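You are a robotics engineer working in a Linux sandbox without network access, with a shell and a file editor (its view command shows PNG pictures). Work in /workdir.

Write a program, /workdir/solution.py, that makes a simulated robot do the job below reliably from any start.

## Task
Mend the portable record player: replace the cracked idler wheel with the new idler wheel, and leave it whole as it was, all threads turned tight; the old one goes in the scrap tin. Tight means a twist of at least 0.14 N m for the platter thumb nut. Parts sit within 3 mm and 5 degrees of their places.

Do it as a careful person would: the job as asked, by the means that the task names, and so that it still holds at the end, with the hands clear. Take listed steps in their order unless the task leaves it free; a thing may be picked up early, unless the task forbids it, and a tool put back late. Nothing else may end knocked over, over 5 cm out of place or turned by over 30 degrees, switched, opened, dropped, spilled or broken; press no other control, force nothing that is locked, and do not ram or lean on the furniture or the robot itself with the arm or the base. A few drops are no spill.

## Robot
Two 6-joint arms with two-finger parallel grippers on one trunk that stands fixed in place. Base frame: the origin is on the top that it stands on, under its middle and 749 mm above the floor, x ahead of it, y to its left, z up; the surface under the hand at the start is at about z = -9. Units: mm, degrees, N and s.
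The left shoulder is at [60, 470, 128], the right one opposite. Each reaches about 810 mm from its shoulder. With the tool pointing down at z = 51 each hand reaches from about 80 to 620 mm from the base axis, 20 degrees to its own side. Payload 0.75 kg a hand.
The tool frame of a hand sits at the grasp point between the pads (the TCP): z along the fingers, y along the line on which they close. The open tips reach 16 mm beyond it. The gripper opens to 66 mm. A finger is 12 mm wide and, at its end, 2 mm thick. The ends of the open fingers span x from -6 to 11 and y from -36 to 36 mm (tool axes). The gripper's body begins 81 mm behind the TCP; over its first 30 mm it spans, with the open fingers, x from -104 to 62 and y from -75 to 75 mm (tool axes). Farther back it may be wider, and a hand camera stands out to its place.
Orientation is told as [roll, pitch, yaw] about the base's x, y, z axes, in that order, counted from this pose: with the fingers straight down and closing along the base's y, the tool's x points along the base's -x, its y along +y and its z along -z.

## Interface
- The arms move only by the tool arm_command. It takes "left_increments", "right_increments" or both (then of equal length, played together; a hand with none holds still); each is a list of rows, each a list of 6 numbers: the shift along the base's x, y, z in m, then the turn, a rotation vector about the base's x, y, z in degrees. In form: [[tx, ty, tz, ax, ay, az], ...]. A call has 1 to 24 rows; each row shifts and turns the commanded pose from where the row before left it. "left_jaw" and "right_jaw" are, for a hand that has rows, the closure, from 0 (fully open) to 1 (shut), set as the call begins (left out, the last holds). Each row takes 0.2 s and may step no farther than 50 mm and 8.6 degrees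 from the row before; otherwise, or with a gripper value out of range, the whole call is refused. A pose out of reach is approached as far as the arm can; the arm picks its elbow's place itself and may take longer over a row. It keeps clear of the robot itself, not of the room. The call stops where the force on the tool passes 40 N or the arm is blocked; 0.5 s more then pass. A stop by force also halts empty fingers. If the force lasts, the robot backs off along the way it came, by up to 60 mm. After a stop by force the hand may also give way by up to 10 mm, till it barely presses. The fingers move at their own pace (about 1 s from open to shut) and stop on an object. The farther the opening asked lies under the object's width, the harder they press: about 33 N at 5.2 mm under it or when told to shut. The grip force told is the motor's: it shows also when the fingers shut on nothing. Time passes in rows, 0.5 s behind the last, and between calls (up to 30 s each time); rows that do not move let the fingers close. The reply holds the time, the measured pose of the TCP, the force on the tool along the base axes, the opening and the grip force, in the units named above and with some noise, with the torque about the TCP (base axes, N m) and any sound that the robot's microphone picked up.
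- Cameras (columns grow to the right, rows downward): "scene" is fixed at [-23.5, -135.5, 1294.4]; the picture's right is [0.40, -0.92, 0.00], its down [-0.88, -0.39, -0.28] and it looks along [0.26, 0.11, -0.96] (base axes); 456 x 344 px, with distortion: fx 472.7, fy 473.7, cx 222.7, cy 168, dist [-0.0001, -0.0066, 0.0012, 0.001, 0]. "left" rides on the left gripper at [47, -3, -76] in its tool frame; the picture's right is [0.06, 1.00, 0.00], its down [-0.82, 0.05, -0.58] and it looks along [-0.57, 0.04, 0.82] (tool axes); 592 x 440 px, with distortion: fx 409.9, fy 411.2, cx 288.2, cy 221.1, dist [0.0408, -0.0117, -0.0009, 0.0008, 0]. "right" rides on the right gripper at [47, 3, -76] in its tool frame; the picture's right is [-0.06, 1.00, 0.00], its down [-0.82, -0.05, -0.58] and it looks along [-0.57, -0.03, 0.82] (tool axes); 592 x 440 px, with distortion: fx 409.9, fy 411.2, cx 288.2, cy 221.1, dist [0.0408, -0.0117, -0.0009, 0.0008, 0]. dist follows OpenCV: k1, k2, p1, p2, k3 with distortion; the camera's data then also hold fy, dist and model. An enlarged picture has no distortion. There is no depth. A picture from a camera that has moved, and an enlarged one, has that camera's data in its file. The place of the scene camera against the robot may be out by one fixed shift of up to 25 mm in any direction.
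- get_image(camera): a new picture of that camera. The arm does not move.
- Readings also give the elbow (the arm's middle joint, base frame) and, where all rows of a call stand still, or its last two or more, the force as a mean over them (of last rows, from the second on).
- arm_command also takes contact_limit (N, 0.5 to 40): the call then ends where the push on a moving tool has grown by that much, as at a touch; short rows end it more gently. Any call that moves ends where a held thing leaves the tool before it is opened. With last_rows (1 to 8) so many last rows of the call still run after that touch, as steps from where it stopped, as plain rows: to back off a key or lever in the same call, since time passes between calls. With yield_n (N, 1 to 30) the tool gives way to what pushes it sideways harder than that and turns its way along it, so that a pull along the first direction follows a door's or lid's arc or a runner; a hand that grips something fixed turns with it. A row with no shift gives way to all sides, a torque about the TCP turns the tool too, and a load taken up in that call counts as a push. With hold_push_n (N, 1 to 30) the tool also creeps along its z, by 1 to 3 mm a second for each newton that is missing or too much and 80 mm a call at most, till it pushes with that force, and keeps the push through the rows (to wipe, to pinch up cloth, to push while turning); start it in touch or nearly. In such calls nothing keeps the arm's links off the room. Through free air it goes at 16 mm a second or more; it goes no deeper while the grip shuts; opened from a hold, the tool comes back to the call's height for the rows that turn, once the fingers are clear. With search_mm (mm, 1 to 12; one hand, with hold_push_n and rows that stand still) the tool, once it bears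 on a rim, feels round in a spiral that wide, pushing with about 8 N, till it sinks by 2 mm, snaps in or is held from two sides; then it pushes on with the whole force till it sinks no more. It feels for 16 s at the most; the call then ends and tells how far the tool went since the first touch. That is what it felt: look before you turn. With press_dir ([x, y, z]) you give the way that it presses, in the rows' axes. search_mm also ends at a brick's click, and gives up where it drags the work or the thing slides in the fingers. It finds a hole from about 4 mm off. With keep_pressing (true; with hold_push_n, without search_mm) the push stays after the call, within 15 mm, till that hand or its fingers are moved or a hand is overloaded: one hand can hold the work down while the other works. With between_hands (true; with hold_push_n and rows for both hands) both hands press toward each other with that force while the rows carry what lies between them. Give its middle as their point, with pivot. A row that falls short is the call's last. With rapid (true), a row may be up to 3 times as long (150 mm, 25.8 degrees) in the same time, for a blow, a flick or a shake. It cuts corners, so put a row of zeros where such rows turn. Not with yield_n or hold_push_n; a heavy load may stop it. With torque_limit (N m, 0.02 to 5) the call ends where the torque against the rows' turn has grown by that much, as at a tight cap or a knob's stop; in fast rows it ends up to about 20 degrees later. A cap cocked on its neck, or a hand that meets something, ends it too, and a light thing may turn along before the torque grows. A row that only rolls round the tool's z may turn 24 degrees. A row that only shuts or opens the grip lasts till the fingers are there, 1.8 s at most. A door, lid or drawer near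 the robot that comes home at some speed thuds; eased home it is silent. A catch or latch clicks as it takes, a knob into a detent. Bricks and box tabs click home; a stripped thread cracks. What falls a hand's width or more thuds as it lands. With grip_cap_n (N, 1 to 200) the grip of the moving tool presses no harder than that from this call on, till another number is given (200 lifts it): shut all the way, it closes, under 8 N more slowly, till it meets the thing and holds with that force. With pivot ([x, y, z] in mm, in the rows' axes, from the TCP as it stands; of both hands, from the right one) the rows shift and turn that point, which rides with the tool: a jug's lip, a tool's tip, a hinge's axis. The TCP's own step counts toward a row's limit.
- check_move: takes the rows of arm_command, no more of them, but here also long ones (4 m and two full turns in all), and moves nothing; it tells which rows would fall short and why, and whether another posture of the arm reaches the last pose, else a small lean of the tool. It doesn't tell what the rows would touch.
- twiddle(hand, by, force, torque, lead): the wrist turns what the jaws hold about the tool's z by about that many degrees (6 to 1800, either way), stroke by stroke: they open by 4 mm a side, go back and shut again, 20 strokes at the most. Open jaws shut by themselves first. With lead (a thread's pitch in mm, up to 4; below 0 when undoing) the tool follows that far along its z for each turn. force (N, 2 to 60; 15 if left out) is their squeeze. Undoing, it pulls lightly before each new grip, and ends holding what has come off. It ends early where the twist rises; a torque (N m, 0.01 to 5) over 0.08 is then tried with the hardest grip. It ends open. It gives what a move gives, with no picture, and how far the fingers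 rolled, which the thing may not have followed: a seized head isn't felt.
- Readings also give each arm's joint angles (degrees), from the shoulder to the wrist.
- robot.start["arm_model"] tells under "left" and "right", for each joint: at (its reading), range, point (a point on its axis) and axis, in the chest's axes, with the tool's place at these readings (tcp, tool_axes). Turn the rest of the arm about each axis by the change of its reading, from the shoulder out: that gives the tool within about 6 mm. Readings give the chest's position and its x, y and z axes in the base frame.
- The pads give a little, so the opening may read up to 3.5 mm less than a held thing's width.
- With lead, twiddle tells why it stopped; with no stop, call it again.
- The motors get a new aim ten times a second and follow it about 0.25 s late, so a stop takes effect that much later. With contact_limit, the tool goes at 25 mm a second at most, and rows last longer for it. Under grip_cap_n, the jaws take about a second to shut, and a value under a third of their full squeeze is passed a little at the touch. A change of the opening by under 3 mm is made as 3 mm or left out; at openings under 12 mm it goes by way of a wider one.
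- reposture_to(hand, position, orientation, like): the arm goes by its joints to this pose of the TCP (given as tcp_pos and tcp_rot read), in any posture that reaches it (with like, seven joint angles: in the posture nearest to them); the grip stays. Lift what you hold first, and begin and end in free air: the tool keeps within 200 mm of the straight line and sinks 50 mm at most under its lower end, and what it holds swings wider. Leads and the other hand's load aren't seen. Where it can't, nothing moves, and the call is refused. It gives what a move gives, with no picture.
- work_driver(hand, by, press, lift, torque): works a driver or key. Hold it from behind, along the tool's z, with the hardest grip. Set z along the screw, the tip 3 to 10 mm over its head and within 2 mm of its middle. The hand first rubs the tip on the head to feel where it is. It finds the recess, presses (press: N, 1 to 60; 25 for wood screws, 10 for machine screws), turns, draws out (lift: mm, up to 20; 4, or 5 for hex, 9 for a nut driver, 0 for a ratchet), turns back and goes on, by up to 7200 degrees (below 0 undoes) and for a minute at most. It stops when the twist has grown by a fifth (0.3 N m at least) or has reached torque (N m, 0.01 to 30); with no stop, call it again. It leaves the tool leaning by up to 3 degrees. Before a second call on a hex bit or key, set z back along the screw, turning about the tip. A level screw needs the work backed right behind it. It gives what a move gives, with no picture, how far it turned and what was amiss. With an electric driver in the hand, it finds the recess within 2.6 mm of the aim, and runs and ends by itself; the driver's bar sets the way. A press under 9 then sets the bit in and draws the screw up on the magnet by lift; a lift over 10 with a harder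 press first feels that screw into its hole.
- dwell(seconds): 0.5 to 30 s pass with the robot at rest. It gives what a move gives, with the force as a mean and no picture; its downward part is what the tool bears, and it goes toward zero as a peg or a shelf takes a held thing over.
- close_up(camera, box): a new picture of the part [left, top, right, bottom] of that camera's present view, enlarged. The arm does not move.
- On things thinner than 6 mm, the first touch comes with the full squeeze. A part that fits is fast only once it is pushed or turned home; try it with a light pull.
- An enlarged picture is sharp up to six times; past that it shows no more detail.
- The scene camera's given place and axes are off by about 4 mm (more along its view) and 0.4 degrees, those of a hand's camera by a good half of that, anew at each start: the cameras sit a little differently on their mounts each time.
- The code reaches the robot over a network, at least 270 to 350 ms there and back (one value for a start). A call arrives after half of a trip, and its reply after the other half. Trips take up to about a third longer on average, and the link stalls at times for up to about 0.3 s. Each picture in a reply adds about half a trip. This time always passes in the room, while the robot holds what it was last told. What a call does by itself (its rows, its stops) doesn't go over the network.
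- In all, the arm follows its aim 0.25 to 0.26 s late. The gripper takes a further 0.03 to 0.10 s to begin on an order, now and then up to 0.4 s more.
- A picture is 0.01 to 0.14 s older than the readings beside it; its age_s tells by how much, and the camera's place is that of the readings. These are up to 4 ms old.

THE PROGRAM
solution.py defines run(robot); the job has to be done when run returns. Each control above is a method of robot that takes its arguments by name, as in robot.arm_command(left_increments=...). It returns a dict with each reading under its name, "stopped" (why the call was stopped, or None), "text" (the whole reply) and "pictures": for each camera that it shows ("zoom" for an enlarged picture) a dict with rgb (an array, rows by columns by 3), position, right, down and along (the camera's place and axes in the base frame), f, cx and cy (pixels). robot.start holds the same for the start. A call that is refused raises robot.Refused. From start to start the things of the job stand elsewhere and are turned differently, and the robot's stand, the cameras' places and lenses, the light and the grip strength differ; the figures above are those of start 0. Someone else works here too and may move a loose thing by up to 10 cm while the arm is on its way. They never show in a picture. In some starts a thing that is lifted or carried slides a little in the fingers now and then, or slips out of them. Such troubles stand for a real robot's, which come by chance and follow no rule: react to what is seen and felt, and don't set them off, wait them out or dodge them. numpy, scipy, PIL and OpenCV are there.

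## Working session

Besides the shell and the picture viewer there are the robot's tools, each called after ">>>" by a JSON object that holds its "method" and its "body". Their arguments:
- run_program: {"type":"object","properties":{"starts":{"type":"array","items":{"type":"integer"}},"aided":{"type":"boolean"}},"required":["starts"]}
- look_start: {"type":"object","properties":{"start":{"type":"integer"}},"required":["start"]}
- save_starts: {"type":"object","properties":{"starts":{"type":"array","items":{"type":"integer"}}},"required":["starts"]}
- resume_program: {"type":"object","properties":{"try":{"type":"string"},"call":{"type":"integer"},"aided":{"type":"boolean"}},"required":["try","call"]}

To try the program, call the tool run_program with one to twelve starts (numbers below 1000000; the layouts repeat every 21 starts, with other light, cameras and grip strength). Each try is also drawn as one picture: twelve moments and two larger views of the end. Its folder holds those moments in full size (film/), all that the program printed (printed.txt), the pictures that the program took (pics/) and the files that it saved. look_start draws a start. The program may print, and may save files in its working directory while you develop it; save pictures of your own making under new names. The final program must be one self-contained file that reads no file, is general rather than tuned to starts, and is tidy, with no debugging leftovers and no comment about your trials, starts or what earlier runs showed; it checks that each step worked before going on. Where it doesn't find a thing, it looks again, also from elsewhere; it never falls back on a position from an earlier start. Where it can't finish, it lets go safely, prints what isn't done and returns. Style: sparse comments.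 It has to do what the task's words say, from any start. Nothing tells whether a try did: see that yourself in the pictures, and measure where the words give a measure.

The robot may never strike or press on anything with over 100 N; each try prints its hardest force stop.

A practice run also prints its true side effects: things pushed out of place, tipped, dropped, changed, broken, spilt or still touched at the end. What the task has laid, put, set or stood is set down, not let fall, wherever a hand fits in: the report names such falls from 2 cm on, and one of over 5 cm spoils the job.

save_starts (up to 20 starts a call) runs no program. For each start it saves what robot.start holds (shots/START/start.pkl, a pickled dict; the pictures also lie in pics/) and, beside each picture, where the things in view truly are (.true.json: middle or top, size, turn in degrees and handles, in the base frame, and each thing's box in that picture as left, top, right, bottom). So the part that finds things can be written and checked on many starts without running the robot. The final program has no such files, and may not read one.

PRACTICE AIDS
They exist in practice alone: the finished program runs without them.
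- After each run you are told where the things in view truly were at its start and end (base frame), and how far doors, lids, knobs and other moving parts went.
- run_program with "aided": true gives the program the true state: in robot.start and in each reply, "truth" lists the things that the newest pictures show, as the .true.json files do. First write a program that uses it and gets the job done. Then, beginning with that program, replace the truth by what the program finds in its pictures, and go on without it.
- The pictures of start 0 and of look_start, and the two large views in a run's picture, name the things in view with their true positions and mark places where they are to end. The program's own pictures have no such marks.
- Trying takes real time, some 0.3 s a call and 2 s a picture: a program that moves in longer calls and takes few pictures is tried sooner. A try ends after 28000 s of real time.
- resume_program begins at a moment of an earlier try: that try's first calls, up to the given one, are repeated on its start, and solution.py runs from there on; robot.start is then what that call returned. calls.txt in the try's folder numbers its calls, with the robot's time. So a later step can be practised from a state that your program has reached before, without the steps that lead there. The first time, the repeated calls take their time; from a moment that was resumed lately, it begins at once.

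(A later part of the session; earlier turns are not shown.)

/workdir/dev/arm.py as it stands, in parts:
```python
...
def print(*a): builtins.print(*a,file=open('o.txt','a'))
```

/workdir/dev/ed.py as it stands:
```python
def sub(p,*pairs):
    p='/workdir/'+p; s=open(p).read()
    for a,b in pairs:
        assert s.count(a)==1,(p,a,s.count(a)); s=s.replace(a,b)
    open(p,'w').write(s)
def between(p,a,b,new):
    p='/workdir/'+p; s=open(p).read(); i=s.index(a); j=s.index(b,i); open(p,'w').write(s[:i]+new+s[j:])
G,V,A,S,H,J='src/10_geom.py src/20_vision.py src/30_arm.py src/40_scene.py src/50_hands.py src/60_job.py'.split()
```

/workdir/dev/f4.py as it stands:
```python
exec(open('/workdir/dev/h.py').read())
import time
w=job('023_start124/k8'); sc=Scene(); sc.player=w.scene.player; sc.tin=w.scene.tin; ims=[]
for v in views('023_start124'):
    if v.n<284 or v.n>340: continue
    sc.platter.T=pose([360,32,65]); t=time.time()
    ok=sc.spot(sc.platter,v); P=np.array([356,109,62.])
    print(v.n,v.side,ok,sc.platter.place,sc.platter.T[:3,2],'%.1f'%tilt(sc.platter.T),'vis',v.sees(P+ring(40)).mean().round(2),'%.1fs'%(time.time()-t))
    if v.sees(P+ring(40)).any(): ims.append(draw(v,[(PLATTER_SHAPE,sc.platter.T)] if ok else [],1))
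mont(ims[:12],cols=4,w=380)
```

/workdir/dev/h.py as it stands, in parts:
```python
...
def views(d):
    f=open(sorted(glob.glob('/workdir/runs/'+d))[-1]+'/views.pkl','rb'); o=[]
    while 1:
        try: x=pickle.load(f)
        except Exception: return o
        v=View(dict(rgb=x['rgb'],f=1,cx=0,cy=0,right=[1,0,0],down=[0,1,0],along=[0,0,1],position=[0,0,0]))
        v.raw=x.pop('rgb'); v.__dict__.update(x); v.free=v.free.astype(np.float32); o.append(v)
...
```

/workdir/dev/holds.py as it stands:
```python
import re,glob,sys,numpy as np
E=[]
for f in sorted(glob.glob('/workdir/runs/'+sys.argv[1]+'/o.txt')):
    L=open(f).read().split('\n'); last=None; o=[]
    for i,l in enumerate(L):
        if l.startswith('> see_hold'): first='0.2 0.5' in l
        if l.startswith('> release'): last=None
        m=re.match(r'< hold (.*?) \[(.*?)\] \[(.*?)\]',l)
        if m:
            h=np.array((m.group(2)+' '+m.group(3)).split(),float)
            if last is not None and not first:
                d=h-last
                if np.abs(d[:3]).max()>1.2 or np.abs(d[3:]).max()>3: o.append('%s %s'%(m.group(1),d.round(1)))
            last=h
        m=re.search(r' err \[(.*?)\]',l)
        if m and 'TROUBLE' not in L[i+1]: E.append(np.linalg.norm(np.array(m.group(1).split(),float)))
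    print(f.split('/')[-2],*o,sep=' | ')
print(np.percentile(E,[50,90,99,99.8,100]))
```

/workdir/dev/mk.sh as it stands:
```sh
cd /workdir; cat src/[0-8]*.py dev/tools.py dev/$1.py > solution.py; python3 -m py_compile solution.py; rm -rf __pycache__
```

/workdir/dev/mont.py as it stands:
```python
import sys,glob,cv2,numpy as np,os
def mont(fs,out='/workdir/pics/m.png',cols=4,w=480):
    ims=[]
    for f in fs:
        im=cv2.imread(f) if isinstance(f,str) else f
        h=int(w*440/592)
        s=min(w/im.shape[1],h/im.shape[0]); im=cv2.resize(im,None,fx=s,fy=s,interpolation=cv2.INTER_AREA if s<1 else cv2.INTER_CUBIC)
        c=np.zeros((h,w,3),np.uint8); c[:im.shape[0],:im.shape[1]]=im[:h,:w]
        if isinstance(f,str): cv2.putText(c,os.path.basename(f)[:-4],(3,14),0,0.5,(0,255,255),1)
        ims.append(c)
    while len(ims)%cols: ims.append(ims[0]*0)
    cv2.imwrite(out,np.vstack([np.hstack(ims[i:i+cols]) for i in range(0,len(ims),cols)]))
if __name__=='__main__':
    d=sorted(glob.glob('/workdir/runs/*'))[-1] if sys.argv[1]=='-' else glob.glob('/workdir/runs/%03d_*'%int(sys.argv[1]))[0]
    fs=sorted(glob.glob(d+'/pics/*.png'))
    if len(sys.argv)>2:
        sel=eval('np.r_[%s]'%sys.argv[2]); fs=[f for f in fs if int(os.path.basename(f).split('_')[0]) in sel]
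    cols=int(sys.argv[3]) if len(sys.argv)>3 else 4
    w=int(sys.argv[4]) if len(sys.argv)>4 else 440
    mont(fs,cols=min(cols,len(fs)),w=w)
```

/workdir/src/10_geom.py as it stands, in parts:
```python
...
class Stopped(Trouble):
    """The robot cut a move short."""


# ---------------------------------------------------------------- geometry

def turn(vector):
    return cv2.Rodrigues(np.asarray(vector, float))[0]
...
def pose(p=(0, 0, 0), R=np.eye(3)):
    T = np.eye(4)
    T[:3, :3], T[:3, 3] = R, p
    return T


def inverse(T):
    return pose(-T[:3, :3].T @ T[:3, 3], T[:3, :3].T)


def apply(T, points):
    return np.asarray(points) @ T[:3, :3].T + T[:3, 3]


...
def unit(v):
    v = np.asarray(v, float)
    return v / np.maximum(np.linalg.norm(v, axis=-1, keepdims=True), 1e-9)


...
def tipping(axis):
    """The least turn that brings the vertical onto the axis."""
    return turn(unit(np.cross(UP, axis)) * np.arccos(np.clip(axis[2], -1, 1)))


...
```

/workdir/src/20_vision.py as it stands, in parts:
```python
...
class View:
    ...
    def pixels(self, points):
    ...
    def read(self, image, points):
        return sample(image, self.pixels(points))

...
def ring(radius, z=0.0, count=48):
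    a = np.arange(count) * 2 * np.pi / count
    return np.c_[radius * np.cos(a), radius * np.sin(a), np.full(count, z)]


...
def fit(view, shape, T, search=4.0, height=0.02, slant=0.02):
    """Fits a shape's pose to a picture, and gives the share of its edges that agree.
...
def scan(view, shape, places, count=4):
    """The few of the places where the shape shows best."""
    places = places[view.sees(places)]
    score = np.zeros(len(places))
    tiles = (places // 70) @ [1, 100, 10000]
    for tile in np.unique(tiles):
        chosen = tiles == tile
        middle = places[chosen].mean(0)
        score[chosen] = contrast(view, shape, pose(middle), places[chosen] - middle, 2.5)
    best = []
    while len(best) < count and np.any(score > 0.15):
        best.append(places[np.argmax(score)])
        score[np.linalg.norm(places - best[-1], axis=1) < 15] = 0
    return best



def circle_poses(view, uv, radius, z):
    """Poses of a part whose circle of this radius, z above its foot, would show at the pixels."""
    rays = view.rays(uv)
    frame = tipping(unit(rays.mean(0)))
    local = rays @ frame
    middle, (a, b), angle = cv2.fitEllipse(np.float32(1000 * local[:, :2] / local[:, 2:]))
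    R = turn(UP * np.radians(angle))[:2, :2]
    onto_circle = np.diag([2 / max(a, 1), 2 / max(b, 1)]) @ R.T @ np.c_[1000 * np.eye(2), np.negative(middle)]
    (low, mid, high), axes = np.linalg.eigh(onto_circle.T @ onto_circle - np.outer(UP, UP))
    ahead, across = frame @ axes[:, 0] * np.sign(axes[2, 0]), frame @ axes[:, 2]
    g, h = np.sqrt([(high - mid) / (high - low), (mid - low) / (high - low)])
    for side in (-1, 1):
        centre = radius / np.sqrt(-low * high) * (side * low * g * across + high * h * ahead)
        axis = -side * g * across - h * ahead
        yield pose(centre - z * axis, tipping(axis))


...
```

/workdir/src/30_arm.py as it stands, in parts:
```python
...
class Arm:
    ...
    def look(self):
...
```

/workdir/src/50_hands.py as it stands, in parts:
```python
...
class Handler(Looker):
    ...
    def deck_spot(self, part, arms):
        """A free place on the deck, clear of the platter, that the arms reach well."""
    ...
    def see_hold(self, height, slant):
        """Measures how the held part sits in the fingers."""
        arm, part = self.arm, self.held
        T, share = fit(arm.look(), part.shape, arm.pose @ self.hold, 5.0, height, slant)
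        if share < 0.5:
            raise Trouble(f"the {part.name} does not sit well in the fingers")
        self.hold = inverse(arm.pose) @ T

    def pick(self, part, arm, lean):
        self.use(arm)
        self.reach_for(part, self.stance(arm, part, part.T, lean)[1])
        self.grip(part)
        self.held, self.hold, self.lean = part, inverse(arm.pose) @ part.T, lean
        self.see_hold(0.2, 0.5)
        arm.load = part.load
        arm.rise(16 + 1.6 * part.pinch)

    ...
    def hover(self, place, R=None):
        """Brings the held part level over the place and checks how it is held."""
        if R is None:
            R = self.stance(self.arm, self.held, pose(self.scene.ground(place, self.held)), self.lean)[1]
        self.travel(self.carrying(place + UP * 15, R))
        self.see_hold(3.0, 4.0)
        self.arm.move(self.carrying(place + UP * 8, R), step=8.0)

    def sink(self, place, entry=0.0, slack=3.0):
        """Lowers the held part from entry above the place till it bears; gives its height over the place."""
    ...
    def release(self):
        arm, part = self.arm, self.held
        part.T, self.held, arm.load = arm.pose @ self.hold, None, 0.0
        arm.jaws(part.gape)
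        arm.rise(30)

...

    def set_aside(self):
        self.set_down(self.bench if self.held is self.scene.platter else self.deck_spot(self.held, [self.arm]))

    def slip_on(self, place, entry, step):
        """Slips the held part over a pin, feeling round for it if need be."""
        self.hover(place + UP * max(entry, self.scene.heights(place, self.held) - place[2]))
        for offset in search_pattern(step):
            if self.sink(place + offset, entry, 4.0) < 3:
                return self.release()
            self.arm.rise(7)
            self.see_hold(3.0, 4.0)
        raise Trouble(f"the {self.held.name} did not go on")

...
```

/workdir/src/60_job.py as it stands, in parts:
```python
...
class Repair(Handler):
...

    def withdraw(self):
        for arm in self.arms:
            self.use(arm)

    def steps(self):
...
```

```bash
cd /workdir && cat dev/tools.py; cat > dev/f5.py <<'E'
exec(open('/workdir/dev/h.py').read())
v=[v for v in views('023_start124') if v.n==300][0]
T=pose([357,111,62],tipping(unit([0.1,0.7,0.7])))
uv=v.pixels(apply(T,ring(50,16.5)))
for P in circle_poses(v,uv,50,16.5): print(P[:3,3]+v.T[:3,3],P[:3,2])
print(T[:3,3],T[:3,2])
E
python3 dev/f5.py
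```

```text
# ---- dev tools
import pickle, builtins, time, traceback
np.set_printoptions(precision=2,suppress=True,linewidth=220)
def dbg(*a): builtins.print(*a,file=open('o.txt','a'))
class Log:
    def __init__(s,robot): s.n=0; s.said=set(); s.r=robot; s.start=robot.start; s.Refused=robot.Refused; s.truth={t['name']:t for t in robot.start.get('truth',[])}
    def __getattr__(s,n):
        def f(**k):
            r=getattr(s.r,n)(**k); s.n+=1
            for p in r.get('pictures',{}).values(): s.rgb=np.asarray(p['rgb'])
            s.truth.update({t['name']:t for t in r.get('truth',[])})
            x=' / '.join(l for l in r['text'].split('\n') if not l.startswith(('left_','right_','chest','t:','left joints','right joints')))[:400]
            key=''.join(c for c in x if c.isalpha())
            if r.get('stopped') or key not in s.said or 'sound' in x: s.said.add(key); dbg('  !!',s.n,x)
            return r
        return f
def show(s,tag,G=None):
    e='' if G is None else 'err %s %s'%((s.tcp-G[:3,3]).round(1),np.degrees(turn_of(s.pose[:3,:3]@G[:3,:3].T)).round(1))
    dbg(s.robot.n,s.side[0],tag,s.reply['t'],s.tcp.round(1),e,'qe',np.degrees(s.command-s.q),s.reading('ft_force'),s.reading('ft_torque')[2],s.reading('opening'),s.reading('grip_force'))
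def _wrap():
    mv,sd,lk=Arm.move,Arm.send,Arm.look
    def move(s,G,*a,**k):
        s._G=G
        try: return mv(s,G,*a,**k)
        finally: s._G=None
    def send(s,c,**k):
        
        try: sd(s,c,**k)
        finally:
            pickle.dump((s.robot.n,s.side,s.q,s.command,s.reading('ft_force'),s.load,s.reading('grip_force'),len(c)),open('q.pkl','ab'))
            show(s,'%d'%len(c),getattr(s,'_G',None))
    def look(s,*a,**k):
        v=lk(s,*a,**k); v.tool=s.pose; v.side=s.side; v.n=s.robot.n; v.opening=s.reading('opening'); v.truth=dict(s.robot.truth)
        d=dict(v.__dict__); d['rgb']=s.robot.rgb; d.pop('layers'); d['free']=d['free'].astype(np.uint8); d['q']=s.q
        pickle.dump(d,open('views.pkl','ab')); dbg(s.robot.n,'look',s.side); return v
    Arm.move,Arm.send,Arm.look=move,send,look
_wrap()
import sys,types
def _reg():
    m=types.ModuleType(Arm.__module__); m.__dict__.update(globals()); sys.modules[Arm.__module__]=m
def keep(name,job):
    _reg()
    class P(pickle.Pickler):
        def persistent_id(s,o): return 'robot' if o is job.robot else None
    P(open(name+'.pkl','wb')).dump(job); dbg('KEEP',name,job.robot.n)
def back(robot,path):
    _reg()
    class U(pickle.Unpickler):
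        def persistent_load(s,o): return robot
    return U(open('/workdir/runs/'+path+'.pkl','rb')).load()
_fit=fit
def fit(view,shape,T,*a,**k):
    U,s=_fit(view,shape,T,*a,**k); n=[k for k,v in globals().items() if v is shape]
    dbg('     fit',n[0][:-6] if n else 'tips',U[:3,3].round(1),'d',(U-T)[:3,3].round(1),'tilt %.1f share %.2f'%(tilt(U),s)); return U,s
[363.36 123.08  62.06] [-0.53 -0.49  0.7 ]
[357. 111.  62.] [0.1 0.7 0.7]
[357. 111.  62.] [0.1 0.7 0.7]
```

```bash
cd /workdir && python3 - <<'E'
exec(open('/workdir/dev/ed.py').read())
sub(V,("yield pose(centre - z * axis, tipping(axis))","yield pose(view.T[:3, 3] + centre - z * axis, tipping(axis))"),("    return best\n\n\n\ndef circle","    return best\n\n\ndef circle"))
E
python3 dev/f4.py
```

```text
285 left False [360.  32.  65.] [0. 0. 1.] 0.0 vis 0.0 0.3s
293 right False [360.  32.  65.] [0. 0. 1.] 0.0 vis 0.48 0.4s
298 left False [360.  32.  65.] [0. 0. 1.] 0.0 vis 0.56 0.6s
300 left True [359.15  99.54  49.07] [-0.03  0.62  0.79] 38.1 vis 1.0 0.6s
302 left True [359.15  99.29  49.78] [-0.03  0.62  0.79] 38.1 vis 0.77 0.5s
304 left True [358.18 100.33  48.14] [-0.03  0.61  0.79] 38.0 vis 1.0 0.6s
308 right False [360.  32.  65.] [0. 0. 1.] 0.0 vis 1.0 0.5s
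312 left False [360.  32.  65.] [0. 0. 1.] 0.0 vis 0.1 0.6s
316 right False [360.  32.  65.] [0. 0. 1.] 0.0 vis 1.0 0.6s
320 left True [356.02  99.63  47.21] [-0.03  0.62  0.79] 38.2 vis 0.62 0.4s
322 left False [360.  32.  65.] [0. 0. 1.] 0.0 vis 0.56 0.4s
326 right False [360.  32.  65.] [0. 0. 1.] 0.0 vis 0.0 0.4s
328 right False [360.  32.  65.] [0. 0. 1.] 0.0 vis 0.0 0.5s
332 left False [360.  32.  65.] [0. 0. 1.] 0.0 vis 0.0 0.4s
334 left False [360.  32.  65.] [0. 0. 1.] 0.0 vis 0.0 0.3s
338 right False [360.  32.  65.] [0. 0. 1.] 0.0 vis 0.0 0.3s
340 right False [360.  32.  65.] [0. 0. 1.] 0.0 vis 0.0 0.2s
```

View /workdir/pics/m.png

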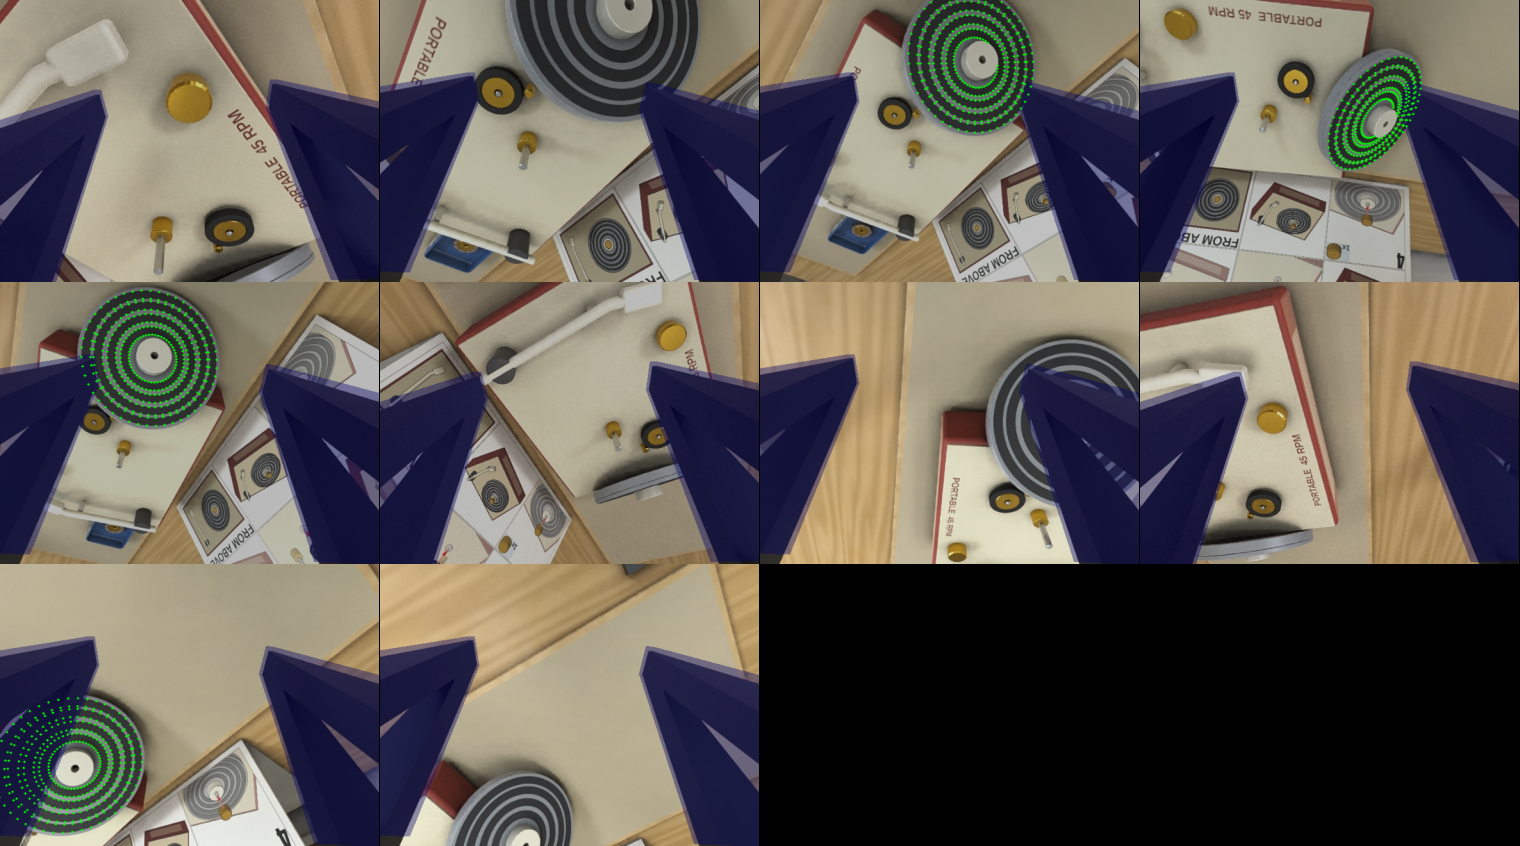

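```bash
cd /workdir && python3 - <<'E'
exec(open('/workdir/dev/ed.py').read())
sub(G,('''    """The robot cut a move short."""
''','''    """The robot cut a move short."""


class Askew(Trouble):
    """The held part does not show where it should."""
'''))
between(H,"        T, share = fit(arm.look(), part.shape, arm.pose @ self.hold","    def pick(",'''        view = arm.look()
        for leeway in ((5.0, height, slant), (12.0, 10.0, 20.0)):
            T, share = fit(view, part.shape, arm.pose @ self.hold, *leeway)
            if share > 0.5:
                self.hold = inverse(arm.pose) @ T
                return
        raise Askew(f"the {part.name} does not sit well in the fingers")

''')
between(H,"    def set_aside(self):","    def slip_on(",'''    def set_aside(self):
        """Sets the held part down out of the way, however it sits in the fingers."""
        place = self.bench if self.held is self.scene.platter else self.deck_spot(self.held, [self.arm])
        with contextlib.suppress(Askew):
            self.hover(place)
        self.sink(place, slack=13.0)
        self.release()

''')
sub(J,('''    def withdraw(self):
''','''    def withdraw(self):
        if self.held:
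            self.set_aside()
'''))
E
sh dev/mk.sh x7; cat dev/sum.sh
```

```text
#!/bin/sh
# usage: sum.sh RUNGLOB  : troubles, stops and bad sinks
for d in /workdir/runs/$1; do echo "## $(basename $d)"; awk '/^=====/{h=$0;next} /^< TROUBLE|^  !!.*(stopped|sound|left the)|^Traceback|Error/{if($0!~/torque grew/){if(h)print h;h="";print}} /^< sink/{if($3>2.5||$3<-2.5){if(h)print h;h="";printf "< sink %.1f\n",$3}}' $d/o.txt | cut -c1-170 | uniq -c | cut -c6-; done
```

>>> {"method": "run_program", "body": {"starts": [124,106,121,105,109,111,114,118,119,120,122,126], "aided": true}}

```text
start 124: the program ran to its end; ended at 797 s after 474 calls; force stops 0; side effects: none; picture: runs/024_start124/film.png
truly, at the start (base frame, mm): portable record player middle [361.0, -56.0, 55.0], turned -86.0 degrees; new idler wheel middle [284.0, -254.0, 13.0], turned -92.0 degrees; turntable platter middle [367.0, -21.0, 83.0], turned -86.0 degrees; platter thumb nut middle [367.0, -21.0, 106.0], turned -86.0 degrees; phono scrap top [419.0, -295.0, 5.0], turned -90.0 degrees; scrap tin middle [419.0, -295.0, 12.0], turned -90.0 degrees
truly, at the end (base frame, mm): portable record player middle [362.0, -57.0, 55.0], turned -86.0 degrees; turntable platter middle [367.0, -22.0, 83.0], turned -93.0 degrees; platter thumb nut middle [367.0, -21.0, 106.0], turned 141.0 degrees; cracked idler wheel middle [420.0, -296.0, 9.0], turned -122.0 degrees; phono scrap top [419.0, -297.0, 5.0], turned -91.0 degrees; scrap tin middle [419.0, -297.0, 12.0], turned -91.0 degrees
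Trouble: the left hand was stopped: stopped in row 7 (left hand): the held thing left the tool; the commanded pose is now the measured one.
DONE

start 106: the program ran to its end; ended at 769 s after 474 calls; force stops 1, the hardest at 40 N; side effects: none; picture: runs/024_start106/film.png
truly, at the start (base frame, mm): portable record player middle [355.0, -26.0, 54.0], turned -102.0 degrees; new idler wheel middle [328.0, -267.0, 12.0], turned -87.0 degrees; turntable platter middle [370.0, 7.0, 83.0], turned -102.0 degrees; platter thumb nut middle [370.0, 7.0, 106.0], turned -102.0 degrees; phono scrap top [466.0, -297.0, 4.0], turned -86.0 degrees; record player project board middle [371.0, -23.0, 2.0], turned -86.0 degrees; scrap tin middle [466.0, -297.0, 11.0], turned -86.0 degrees; record player leaflet middle [645.0, -17.0, 123.0], turned -86.0 degrees
truly, at the end (base frame, mm): portable record player middle [354.0, -24.0, 54.0], turned -101.0 degrees; turntable platter middle [369.0, 8.0, 83.0], turned -100.0 degrees; platter thumb nut middle [369.0, 8.0, 106.0], turned 115.0 degrees; cracked idler wheel middle [473.0, -292.0, 8.0], turned -125.0 degrees; phono scrap top [466.0, -296.0, 4.0], turned -86.0 degrees; scrap tin middle [466.0, -296.0, 11.0], turned -86.0 degrees
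Trouble: the left hand was stopped: stopped in row 1 (left hand): the force on the tool passed its limit at 40 N (the readings are from after the stop); the commanded pose is now the measured one.
DONE

start 121: the program ran to its end; ended at 776 s after 454 calls; force stops 0; side effects: none; picture: runs/024_start121/film.png
truly, at the start (base frame, mm): portable record player middle [324.0, 41.0, 58.0], turned -96.0 degrees; new idler wheel middle [244.0, -170.0, 16.0], turned -96.0 degrees; turntable platter middle [335.0, 75.0, 86.0], turned -96.0 degrees; platter thumb nut middle [335.0, 75.0, 109.0], turned -96.0 degrees; phono scrap top [145.0, -178.0, 8.0], turned 99.0 degrees; scrap tin middle [145.0, -178.0, 15.0], turned 99.0 degrees; record player project board middle [322.0, 65.0, 6.0], turned -94.0 degrees; record player leaflet middle [607.0, 6.0, 127.0], turned -93.0 degrees
truly, at the end (base frame, mm): portable record player middle [323.0, 42.0, 58.0], turned -96.0 degrees; turntable platter middle [335.0, 75.0, 86.0], turned -92.0 degrees; platter thumb nut middle [335.0, 76.0, 109.0], turned 137.0 degrees; cracked idler wheel middle [145.0, -175.0, 12.0], turned -120.0 degrees; phono scrap top [145.0, -178.0, 8.0], turned 99.0 degrees; scrap tin middle [145.0, -178.0, 15.0], turned 99.0 degrees; record player project board middle [322.0, 65.0, 6.0], turned -94.0 degrees
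DONE

start 105: the program ran to its end; ended at 786 s after 455 calls; force stops 0; side effects: none; picture: runs/024_start105/film.png
truly, at the start (base frame, mm): portable record player middle [334.0, 89.0, 58.0], turned -100.0 degrees; new idler wheel middle [281.0, -180.0, 16.0], turned -95.0 degrees; turntable platter middle [348.0, 122.0, 87.0], turned -100.0 degrees; platter thumb nut middle [348.0, 122.0, 110.0], turned -100.0 degrees; phono scrap top [369.0, -198.0, 8.0], turned -89.0 degrees; scrap tin middle [369.0, -198.0, 15.0], turned -89.0 degrees; record player project board middle [356.0, 56.0, 6.0], turned -94.0 degrees; record player leaflet middle [625.0, 39.0, 127.0], turned -94.0 degrees
truly, at the end (base frame, mm): portable record player middle [334.0, 90.0, 58.0], turned -99.0 degrees; turntable platter middle [348.0, 123.0, 87.0], turned -100.0 degrees; platter thumb nut middle [347.0, 123.0, 110.0], turned 135.0 degrees; cracked idler wheel middle [373.0, -195.0, 12.0], turned 155.0 degrees; phono scrap top [369.0, -198.0, 8.0], turned -89.0 degrees; scrap tin middle [369.0, -198.0, 15.0], turned -89.0 degrees; record player project board middle [356.0, 56.0, 6.0], turned -94.0 degrees
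DONE

start 109: the program ran to its end; ended at 777 s after 461 calls; force stops 0; side effects: none; picture: runs/024_start109/film.png
truly, at the start (base frame, mm): portable record player middle [342.0, 110.0, 56.0], turned -74.0 degrees; new idler wheel middle [289.0, -181.0, 14.0], turned -89.0 degrees; turntable platter middle [340.0, 146.0, 85.0], turned -74.0 degrees; platter thumb nut middle [340.0, 146.0, 108.0], turned -74.0 degrees; phono scrap top [425.0, -217.0, 6.0], turned -88.0 degrees; scrap tin middle [425.0, -217.0, 13.0], turned -88.0 degrees; record player project board middle [342.0, 61.0, 4.0], turned -88.0 degrees; record player leaflet middle [636.0, 20.0, 125.0], turned -90.0 degrees
truly, at the end (base frame, mm): portable record player middle [342.0, 110.0, 56.0], turned -74.0 degrees; turntable platter middle [340.0, 146.0, 85.0], turned -83.0 degrees; platter thumb nut middle [340.0, 146.0, 108.0], turned 138.0 degrees; cracked idler wheel middle [429.0, -217.0, 10.0], turned -125.0 degrees; phono scrap top [426.0, -220.0, 6.0], turned -88.0 degrees; scrap tin middle [426.0, -220.0, 13.0], turned -88.0 degrees; record player project board middle [342.0, 61.0, 4.0], turned -88.0 degrees
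Trouble: the platter is no longer where it was.
DONE

start 111: the program ran to its end; ended at 1029 s after 655 calls; force stops 0; side effects: none; picture: runs/024_start111/film.png
truly, at the start (base frame, mm): portable record player middle [364.0, 41.0, 60.0], turned -87.0 degrees; new idler wheel middle [332.0, -235.0, 18.0], turned -87.0 degrees; turntable platter middle [370.0, 76.0, 89.0], turned -87.0 degrees; platter thumb nut middle [370.0, 76.0, 111.0], turned -87.0 degrees; phono scrap top [441.0, -219.0, 10.0], turned 104.0 degrees; record player project board middle [376.0, 8.0, 8.0], turned -86.0 degrees; scrap tin middle [441.0, -219.0, 17.0], turned 104.0 degrees; record player leaflet middle [651.0, 31.0, 129.0], turned -86.0 degrees
truly, at the end (base frame, mm): portable record player middle [364.0, 41.0, 60.0], turned -87.0 degrees; turntable platter middle [371.0, 76.0, 89.0], turned -88.0 degrees; platter thumb nut middle [370.0, 76.0, 111.0], turned 121.0 degrees; cracked idler wheel middle [444.0, -215.0, 14.0], turned -104.0 degrees; phono scrap top [441.0, -219.0, 10.0], turned 104.0 degrees; scrap tin middle [441.0, -219.0, 17.0], turned 104.0 degrees
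Trouble: the platter did not go on.
DONE

start 114: the program ran to its end; ended at 759 s after 448 calls; force stops 0; side effects: none; picture: runs/024_start114/film.png
truly, at the start (base frame, mm): portable record player middle [373.0, -91.0, 55.0], turned -84.0 degrees; new idler wheel middle [289.0, -297.0, 13.0], turned -96.0 degrees; turntable platter middle [378.0, -56.0, 84.0], turned -84.0 degrees; platter thumb nut middle [378.0, -56.0, 107.0], turned -84.0 degrees; phono scrap top [420.0, -348.0, 5.0], turned -95.0 degrees; scrap tin middle [420.0, -348.0, 12.0], turned -95.0 degrees; record player project board middle [369.0, -63.0, 3.0], turned -95.0 degrees
truly, at the end (base frame, mm): portable record player middle [372.0, -92.0, 55.0], turned -84.0 degrees; turntable platter middle [377.0, -57.0, 84.0], turned -87.0 degrees; platter thumb nut middle [377.0, -56.0, 107.0], turned 135.0 degrees; cracked idler wheel middle [426.0, -347.0, 9.0], turned -82.0 degrees; phono scrap top [421.0, -348.0, 5.0], turned -95.0 degrees; scrap tin middle [421.0, -348.0, 12.0], turned -95.0 degrees; record player project board middle [369.0, -63.0, 3.0], turned -95.0 degrees; record player leaflet middle [648.0, -132.0, 125.0], turned -95.0 degrees
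DONE

start 118: the program ran to its end; ended at 966 s after 622 calls; force stops 0; side effects: none; picture: runs/024_start118/film.png
truly, at the start (base frame, mm): portable record player middle [359.0, 21.0, 57.0], turned -75.0 degrees; new idler wheel middle [297.0, -245.0, 15.0], turned -94.0 degrees; turntable platter middle [358.0, 57.0, 86.0], turned -75.0 degrees; platter thumb nut middle [358.0, 57.0, 109.0], turned -75.0 degrees; phono scrap top [430.0, -291.0, 7.0], turned -93.0 degrees; record player project board middle [369.0, -8.0, 5.0], turned -93.0 degrees; scrap tin middle [430.0, -291.0, 14.0], turned -93.0 degrees; record player leaflet middle [651.0, 24.0, 127.0], turned -92.0 degrees
truly, at the end (base frame, mm): portable record player middle [359.0, 21.0, 57.0], turned -75.0 degrees; turntable platter middle [358.0, 58.0, 86.0], turned -18.0 degrees; platter thumb nut middle [358.0, 57.0, 109.0], turned 138.0 degrees; cracked idler wheel middle [437.0, -287.0, 11.0], turned -117.0 degrees; phono scrap top [430.0, -291.0, 7.0], turned -93.0 degrees; scrap tin middle [430.0, -291.0, 14.0], turned -93.0 degrees
Trouble: the platter did not go on.
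DONE

start 119: the program ran to its end; ended at 755 s after 440 calls; force stops 0; side effects: none; picture: runs/024_start119/film.png
truly, at the start (base frame, mm): portable record player middle [323.0, 36.0, 56.0], turned -87.0 degrees; new idler wheel middle [285.0, -150.0, 14.0], turned -94.0 degrees; turntable platter middle [329.0, 71.0, 85.0], turned -87.0 degrees; platter thumb nut middle [329.0, 71.0, 108.0], turned -87.0 degrees; phono scrap top [418.0, -197.0, 6.0], turned -93.0 degrees; record player project board middle [358.0, 86.0, 4.0], turned -93.0 degrees; scrap tin middle [418.0, -197.0, 13.0], turned -93.0 degrees; record player leaflet middle [635.0, 46.0, 126.0], turned -94.0 degrees
truly, at the end (base frame, mm): portable record player middle [322.0, 37.0, 56.0], turned -87.0 degrees; turntable platter middle [328.0, 72.0, 85.0], turned -91.0 degrees; platter thumb nut middle [329.0, 72.0, 108.0], turned 142.0 degrees; cracked idler wheel middle [424.0, -193.0, 10.0], turned -133.0 degrees; phono scrap top [418.0, -199.0, 6.0], turned -93.0 degrees; scrap tin middle [418.0, -199.0, 13.0], turned -93.0 degrees; record player project board middle [358.0, 86.0, 4.0], turned -93.0 degrees
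DONE

start 120: the program ran to its end; ended at 848 s after 480 calls; force stops 0; side effects: none; picture: runs/024_start120/film.png
truly, at the start (base frame, mm): portable record player middle [365.0, -7.0, 53.0], turned -80.0 degrees; new idler wheel middle [287.0, -247.0, 11.0], turned -94.0 degrees; turntable platter middle [367.0, 29.0, 82.0], turned -80.0 degrees; platter thumb nut middle [367.0, 29.0, 105.0], turned -80.0 degrees; phono scrap top [420.0, -295.0, 3.0], turned -93.0 degrees; scrap tin middle [420.0, -295.0, 10.0], turned -93.0 degrees; record player project board middle [360.0, -11.0, 1.0], turned -93.0 degrees; record player leaflet middle [639.0, -84.0, 123.0], turned -93.0 degrees
truly, at the end (base frame, mm): portable record player middle [365.0, -7.0, 53.0], turned -80.0 degrees; turntable platter middle [367.0, 29.0, 82.0], turned -81.0 degrees; platter thumb nut middle [367.0, 29.0, 105.0], turned 78.0 degrees; cracked idler wheel middle [424.0, -292.0, 7.0], turned -118.0 degrees; phono scrap top [420.0, -294.0, 3.0], turned -93.0 degrees; scrap tin middle [420.0, -294.0, 10.0], turned -93.0 degrees; record player leaflet middle [639.0, -84.0, 123.0], turned -93.0 degrees
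DONE

start 122: the program ran to its end; ended at 924 s after 578 calls; force stops 0; side effects: none; picture: runs/024_start122/film.png
truly, at the start (base frame, mm): portable record player middle [357.0, 104.0, 62.0], turned -84.0 degrees; new idler wheel middle [289.0, -250.0, 20.0], turned -92.0 degrees; turntable platter middle [361.0, 140.0, 91.0], turned -84.0 degrees; platter thumb nut middle [361.0, 140.0, 114.0], turned -84.0 degrees; phono scrap top [424.0, -293.0, 12.0], turned -91.0 degrees; record player project board middle [354.0, -11.0, 10.0], turned -91.0 degrees; scrap tin middle [424.0, -293.0, 19.0], turned -91.0 degrees; record player leaflet middle [643.0, 59.0, 132.0], turned -92.0 degrees
truly, at the end (base frame, mm): portable record player middle [356.0, 105.0, 62.0], turned -84.0 degrees; turntable platter middle [361.0, 140.0, 91.0], turned -83.0 degrees; platter thumb nut middle [361.0, 140.0, 114.0], turned 131.0 degrees; cracked idler wheel middle [427.0, -291.0, 16.0], turned 149.0 degrees; phono scrap top [424.0, -293.0, 12.0], turned -91.0 degrees; scrap tin middle [424.0, -293.0, 19.0], turned -91.0 degrees
Trouble: the left hand was stopped: stopped in row 7 (left hand): the held thing left the tool; the commanded pose is now the measured one.
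Trouble: the left hand was stopped: stopped in row 1 (left hand): the held thing left the tool; the commanded pose is now the measured one.
DONE

start 126: the program ran to its end; ended at 783 s after 472 calls; force stops 0; side effects: none; picture: runs/024_start126/film.png
truly, at the start (base frame, mm): portable record player middle [334.0, 89.0, 56.0], turned -100.0 degrees; new idler wheel middle [281.0, -180.0, 14.0], turned -95.0 degrees; turntable platter middle [348.0, 122.0, 85.0], turned -100.0 degrees; platter thumb nut middle [348.0, 122.0, 108.0], turned -100.0 degrees; phono scrap top [369.0, -198.0, 6.0], turned -89.0 degrees; scrap tin middle [369.0, -198.0, 13.0], turned -89.0 degrees; record player project board middle [356.0, 56.0, 4.0], turned -94.0 degrees; record player leaflet middle [625.0, 39.0, 126.0], turned -94.0 degrees
truly, at the end (base frame, mm): portable record player middle [334.0, 90.0, 56.0], turned -100.0 degrees; turntable platter middle [348.0, 124.0, 85.0], turned -97.0 degrees; platter thumb nut middle [348.0, 123.0, 108.0], turned 122.0 degrees; cracked idler wheel middle [373.0, -195.0, 10.0], turned 156.0 degrees; phono scrap top [369.0, -199.0, 6.0], turned -89.0 degrees; scrap tin middle [369.0, -199.0, 13.0], turned -89.0 degrees; record player project board middle [356.0, 56.0, 4.0], turned -94.0 degrees
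Trouble: the left hand was stopped: stopped in row 3 (left hand): the held thing left the tool; the commanded pose is now the measured one.
DONE
```

```bash
cd /workdir && sh dev/sum.sh '024_*'; python3 dev/holds.py '024_*' | head -40
```

```text
## 024_start105
## 024_start106
 1 ===== take the thumb nut off
 1   !! 97 stops so far: 1, the hardest at 40 N / stopped in row 1 (left hand): the force on the tool passed its limit at 40 N (the readings are from after the stop); the co
 1 < TROUBLE unscrew the left hand was stopped: stopped in row 1 (left hand): the force on the tool passed its limit at 40 N (the readings are from after the stop); the comm
 1 < sink 3.0
 1 ===== fit the new wheel
 1 < sink 8.4
 1 ===== screw the thumb nut on tight
 1 < sink 3.3
## 024_start109
 1 ===== put the platter back
 1 < TROUBLE pick the platter is no longer where it was
## 024_start111
 1 ===== put the platter back
 1 < sink 29.5
 1 < sink 29.7
 1 < sink 22.9
 1 < sink 30.2
 1 < sink 29.5
 1 < sink 27.6
 1 < sink 29.6
 1 ===== screw the thumb nut on tight
 1 < sink 3.0
 1 < sink 3.9
## 024_start114
 1 ===== take the thumb nut off
 1 < sink 2.7
## 024_start118
 1 ===== put the platter back
 1 < sink 29.5
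 1 < sink 29.7
 1 < sink 18.8
 1 < sink 29.6
 1 < sink 29.8
 1 < sink 23.4
 1 < sink 30.7
## 024_start119
## 024_start120
## 024_start121
## 024_start122
 1 ===== lift the platter off
 1   !! 157 stopped in row 7 (left hand): the held thing left the tool; the commanded pose is now the measured one
 1 < TROUBLE pick the left hand was stopped: stopped in row 7 (left hand): the held thing left the tool; the commanded pose is now the measured one
 1 ===== fit the new wheel
 1 < sink 9.6
 1 < sink 9.2
 1 ===== screw the thumb nut on tight
 1   !! 455 stopped in row 1 (left hand): the held thing left the tool; the commanded pose is now the measured one
 1 < TROUBLE start_nut the left hand was stopped: stopped in row 1 (left hand): the held thing left the tool; the commanded pose is now the measured one
## 024_start124
 1 ===== put the platter back
 1   !! 289 stopped in row 7 (left hand): the held thing left the tool; the commanded pose is now the measured one
 1 < TROUBLE pick the left hand was stopped: stopped in row 7 (left hand): the held thing left the tool; the commanded pose is now the measured one
## 024_start126
 1 ===== put the platter back
 1   !! 311 heard: thud / stopped in row 3 (left hand): the held thing left the tool; the commanded pose is now the measured one
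 1 ===== screw the thumb nut on tight
 1 < sink 3.6
024_start105
024_start106
024_start109
024_start111 | new wheel [ 1.9  0.   3.3 -7.2 -0.2]
024_start114 | cracked wheel [ 0.  -0.1  2.3  1.5  1. ] | thumb nut [-0.5 -0.1  1.3  0.1  0.5]
024_start118 | cracked wheel [0.2 0.  1.8 1.5 1. ]
024_start119
024_start120
024_start121
024_start122 | platter [ 0.  -0.1  3.9  0.3  0.2]
024_start124
024_start126
[ 2.02977682  3.50227981  5.87302369  7.69092231 11.78600865]
```

```bash
cd /workdir && awk '/put the platter back/{p=1} /screw the thumb/{p=0} p' runs/024_start118/o.txt | grep -v "^[0-9]* l [0-9]" | cut -c1-170 | head -110
```

```text
===== put the platter back
> locate thumb nut
252 r 18 433.8 [ 374.8 -423.3  201.6] err [-0.2 -0.3  3.6] [ 0.2 -0.5  0.1] qe [-0.02 -1.42 -0.43  0.03  0.12  0.06] [-2.9, 0.0, -6.2] -0.03 65.7 0.0
255 look left
     fit NUT [254.1 104.   69.3] d [ 0.2  0.  -0. ] tilt 0.0 share 0.87
  located thumb nut [254.1 104.   66.9] tilt 0.0 true [251.0, 105.0, 75.0] 0
> prepare platter [361.4  54.6  70.3]
> locate platter left
257 look left
     fit PLATTER [330.  255.6   3.1] d [ 0.  -0.4 -0.1] tilt 0.0 share 0.99
  located platter [330.  255.6   0.8] tilt 0.0 true [327.0, 258.0, 18.0] 0
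< prepare ('left', 0)
> locate_works left
259 look left
     fit COLLAR [361.7  54.2  67.4] d [ 0.3 -0.4  0.1] tilt 0.0 share 0.98
     fit CAPSTAN [325.5  92.   67.3] d [-1.  -0.9 -0. ] tilt 0.0 share 0.80
> pick platter left 0
262 look left
     fit PLATTER [330.  255.9   3.1] d [-0.1  0.3  0. ] tilt 0.0 share 0.99
> see_hold 0.2 0.5
275 look left
     fit PLATTER [330.2 256.1   3.2] d [0.2 0.2 0.1] tilt 0.1 share 0.91
< hold platter [ 3.6 -0.3 33.5] [-1.7  0.2] lean 0 true tilt 0
> see_hold 3.0 4.0
279 look left
     fit PLATTER [360.3  52.8 121.5] d [ 0. -0.  0.] tilt 0.8 share 0.91
< hold platter [ 3.6 -0.3 33.5] [-1.7  0.2] lean 0 true tilt 1
> sink [361.7  54.2  70.3] 29.0 4.0
< sink 29.475724643631853
> see_hold 3.0 4.0
296 look left
     fit PLATTER [359.7  55.2 104.4] d [-0.  0. -0.] tilt 1.1 share 0.91
< hold platter [ 3.6 -0.3 33.5] [-1.7  0.2] lean 0 true tilt 1
> sink [363.7  54.2  70.3] 29.0 4.0
< sink 29.717023587697117
> see_hold 3.0 4.0
308 look left
     fit PLATTER [363.9  53.5 105.9] d [-0.  0.  0.] tilt 3.3 share 0.91
< hold platter [ 3.6 -0.3 33.5] [-1.8  0.2] lean 0 true tilt 3
> sink [360.7  56.   70.3] 29.0 4.0
< sink 18.792012534338316
> see_hold 3.0 4.0
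335 look left
     fit PLATTER [361.8  53.8  92.4] d [ 0. -0.  0.] tilt 6.8 share 0.92
< hold platter [ 3.6 -0.3 33.5] [-1.9  0.2] lean 0 true tilt 7
> sink [360.7  52.5  70.3] 29.0 4.0
< sink 29.59223569448591
> see_hold 3.0 4.0
351 look left
     fit PLATTER [359.1  54.4 104.4] d [-0.  0.  0.] tilt 7.9 share 0.92
< hold platter [ 3.6 -0.3 33.5] [-1.9  0.2] lean 0 true tilt 8
> sink [362.7  56.   70.3] 29.0 4.0
< sink 29.758328855593238
> see_hold 3.0 4.0
368 look left
     fit PLATTER [363.7  56.3 105.3] d [-0.  0. -0.] tilt 9.9 share 0.92
< hold platter [ 3.6 -0.3 33.5] [-2.   0.2] lean 0 true tilt 10
> sink [359.7  54.2  70.3] 29.0 4.0
< sink 23.353909947730276
> see_hold 3.0 4.0
394 look left
     fit PLATTER [361.9  54.7 100.3] d [ 0.1 -0.1  0. ] tilt 13.6 share 0.92
< hold platter [ 3.4 -0.3 33.5] [-2.2  0.1] lean 0 true tilt 14
> sink [362.7  52.5  70.3] 29.0 4.0
< sink 30.65978341418023
> see_hold 3.0 4.0
407 look left
     fit PLATTER [361.8  52.7 107.8] d [-0.  0. -0.] tilt 15.5 share 0.92
< hold platter [ 3.5 -0.3 33.5] [-2.2  0.1] lean 0 true tilt 16
> recover
408 look left
> see_hold 3.0 4.0
415 look left
     fit PLATTER [329.3 257.2  17.8] d [0. 0. 0.] tilt 0.3 share 0.92
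< hold platter [ 3.5 -0.3 33.5] [-2.2  0.1] lean 0 true tilt 0
> sink [329.7 256.2   2.3]
< sink 0.9776044257495109
> release
> locate thumb nut
427 look left
     fit NUT [253.8 104.2  69.2] d [-0.3  0.2 -0. ] tilt 0.0 share 0.90
  located thumb nut [253.8 104.2  66.9] tilt 0.0 true [251.0, 106.0, 75.0] 0
> prepare platter [361.7  54.2  70.3]
> locate platter left
429 look left
     fit PLATTER [328.5 256.1   3.2] d [ 0.3 -0.3 -0.1] tilt 0.0 share 0.99
  located platter [328.5 256.1   0.9] tilt 0.0 true [326.0, 258.0, 18.0] 0
< prepare ('left', 0)
> locate_works left
431 look left
     fit COLLAR [360.9  55.3  67.4] d [-0.8  1.1  0.1] tilt 0.0 share 1.00
     fit CAPSTAN [324.7  93.   67.3] d [ 0.  -0.1  0. ] tilt 0.0 share 0.77
> pick platter left 0
434 look left
     fit PLATTER [328.3 256.3   3.1] d [-0.3  0.1 -0.1] tilt 0.1 share 0.98
> see_hold 0.2 0.5
445 look left
     fit PLATTER [328.3 256.3   3.1] d [-0.3 -0.1  0.1] tilt 0.1 share 0.91
< hold platter [ 3.8 -0.2 33.7] [-1.9 -0. ] lean 0 true tilt 0
> see_hold 3.0 4.0
449 look left
     fit PLATTER [360.6  59.3 121. ] d [0. 0. 0.] tilt 0.5 share 0.91
< hold platter [ 3.8 -0.2 33.6] [-1.9 -0. ] lean 0 true tilt 0
> sink [360.9  55.3  70.3] 29.0 4.0
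< sink 0.38162392836713654
> release
> locate platter left
475 look left
     fit PLATTER [361.3  54.8  71. ] d [ 0.1 -0.   0.4] tilt 0.0 share 0.99
  located platter [361.3  54.8  68.7] tilt 0.0 true [358.0, 57.0, 86.0] 0
```

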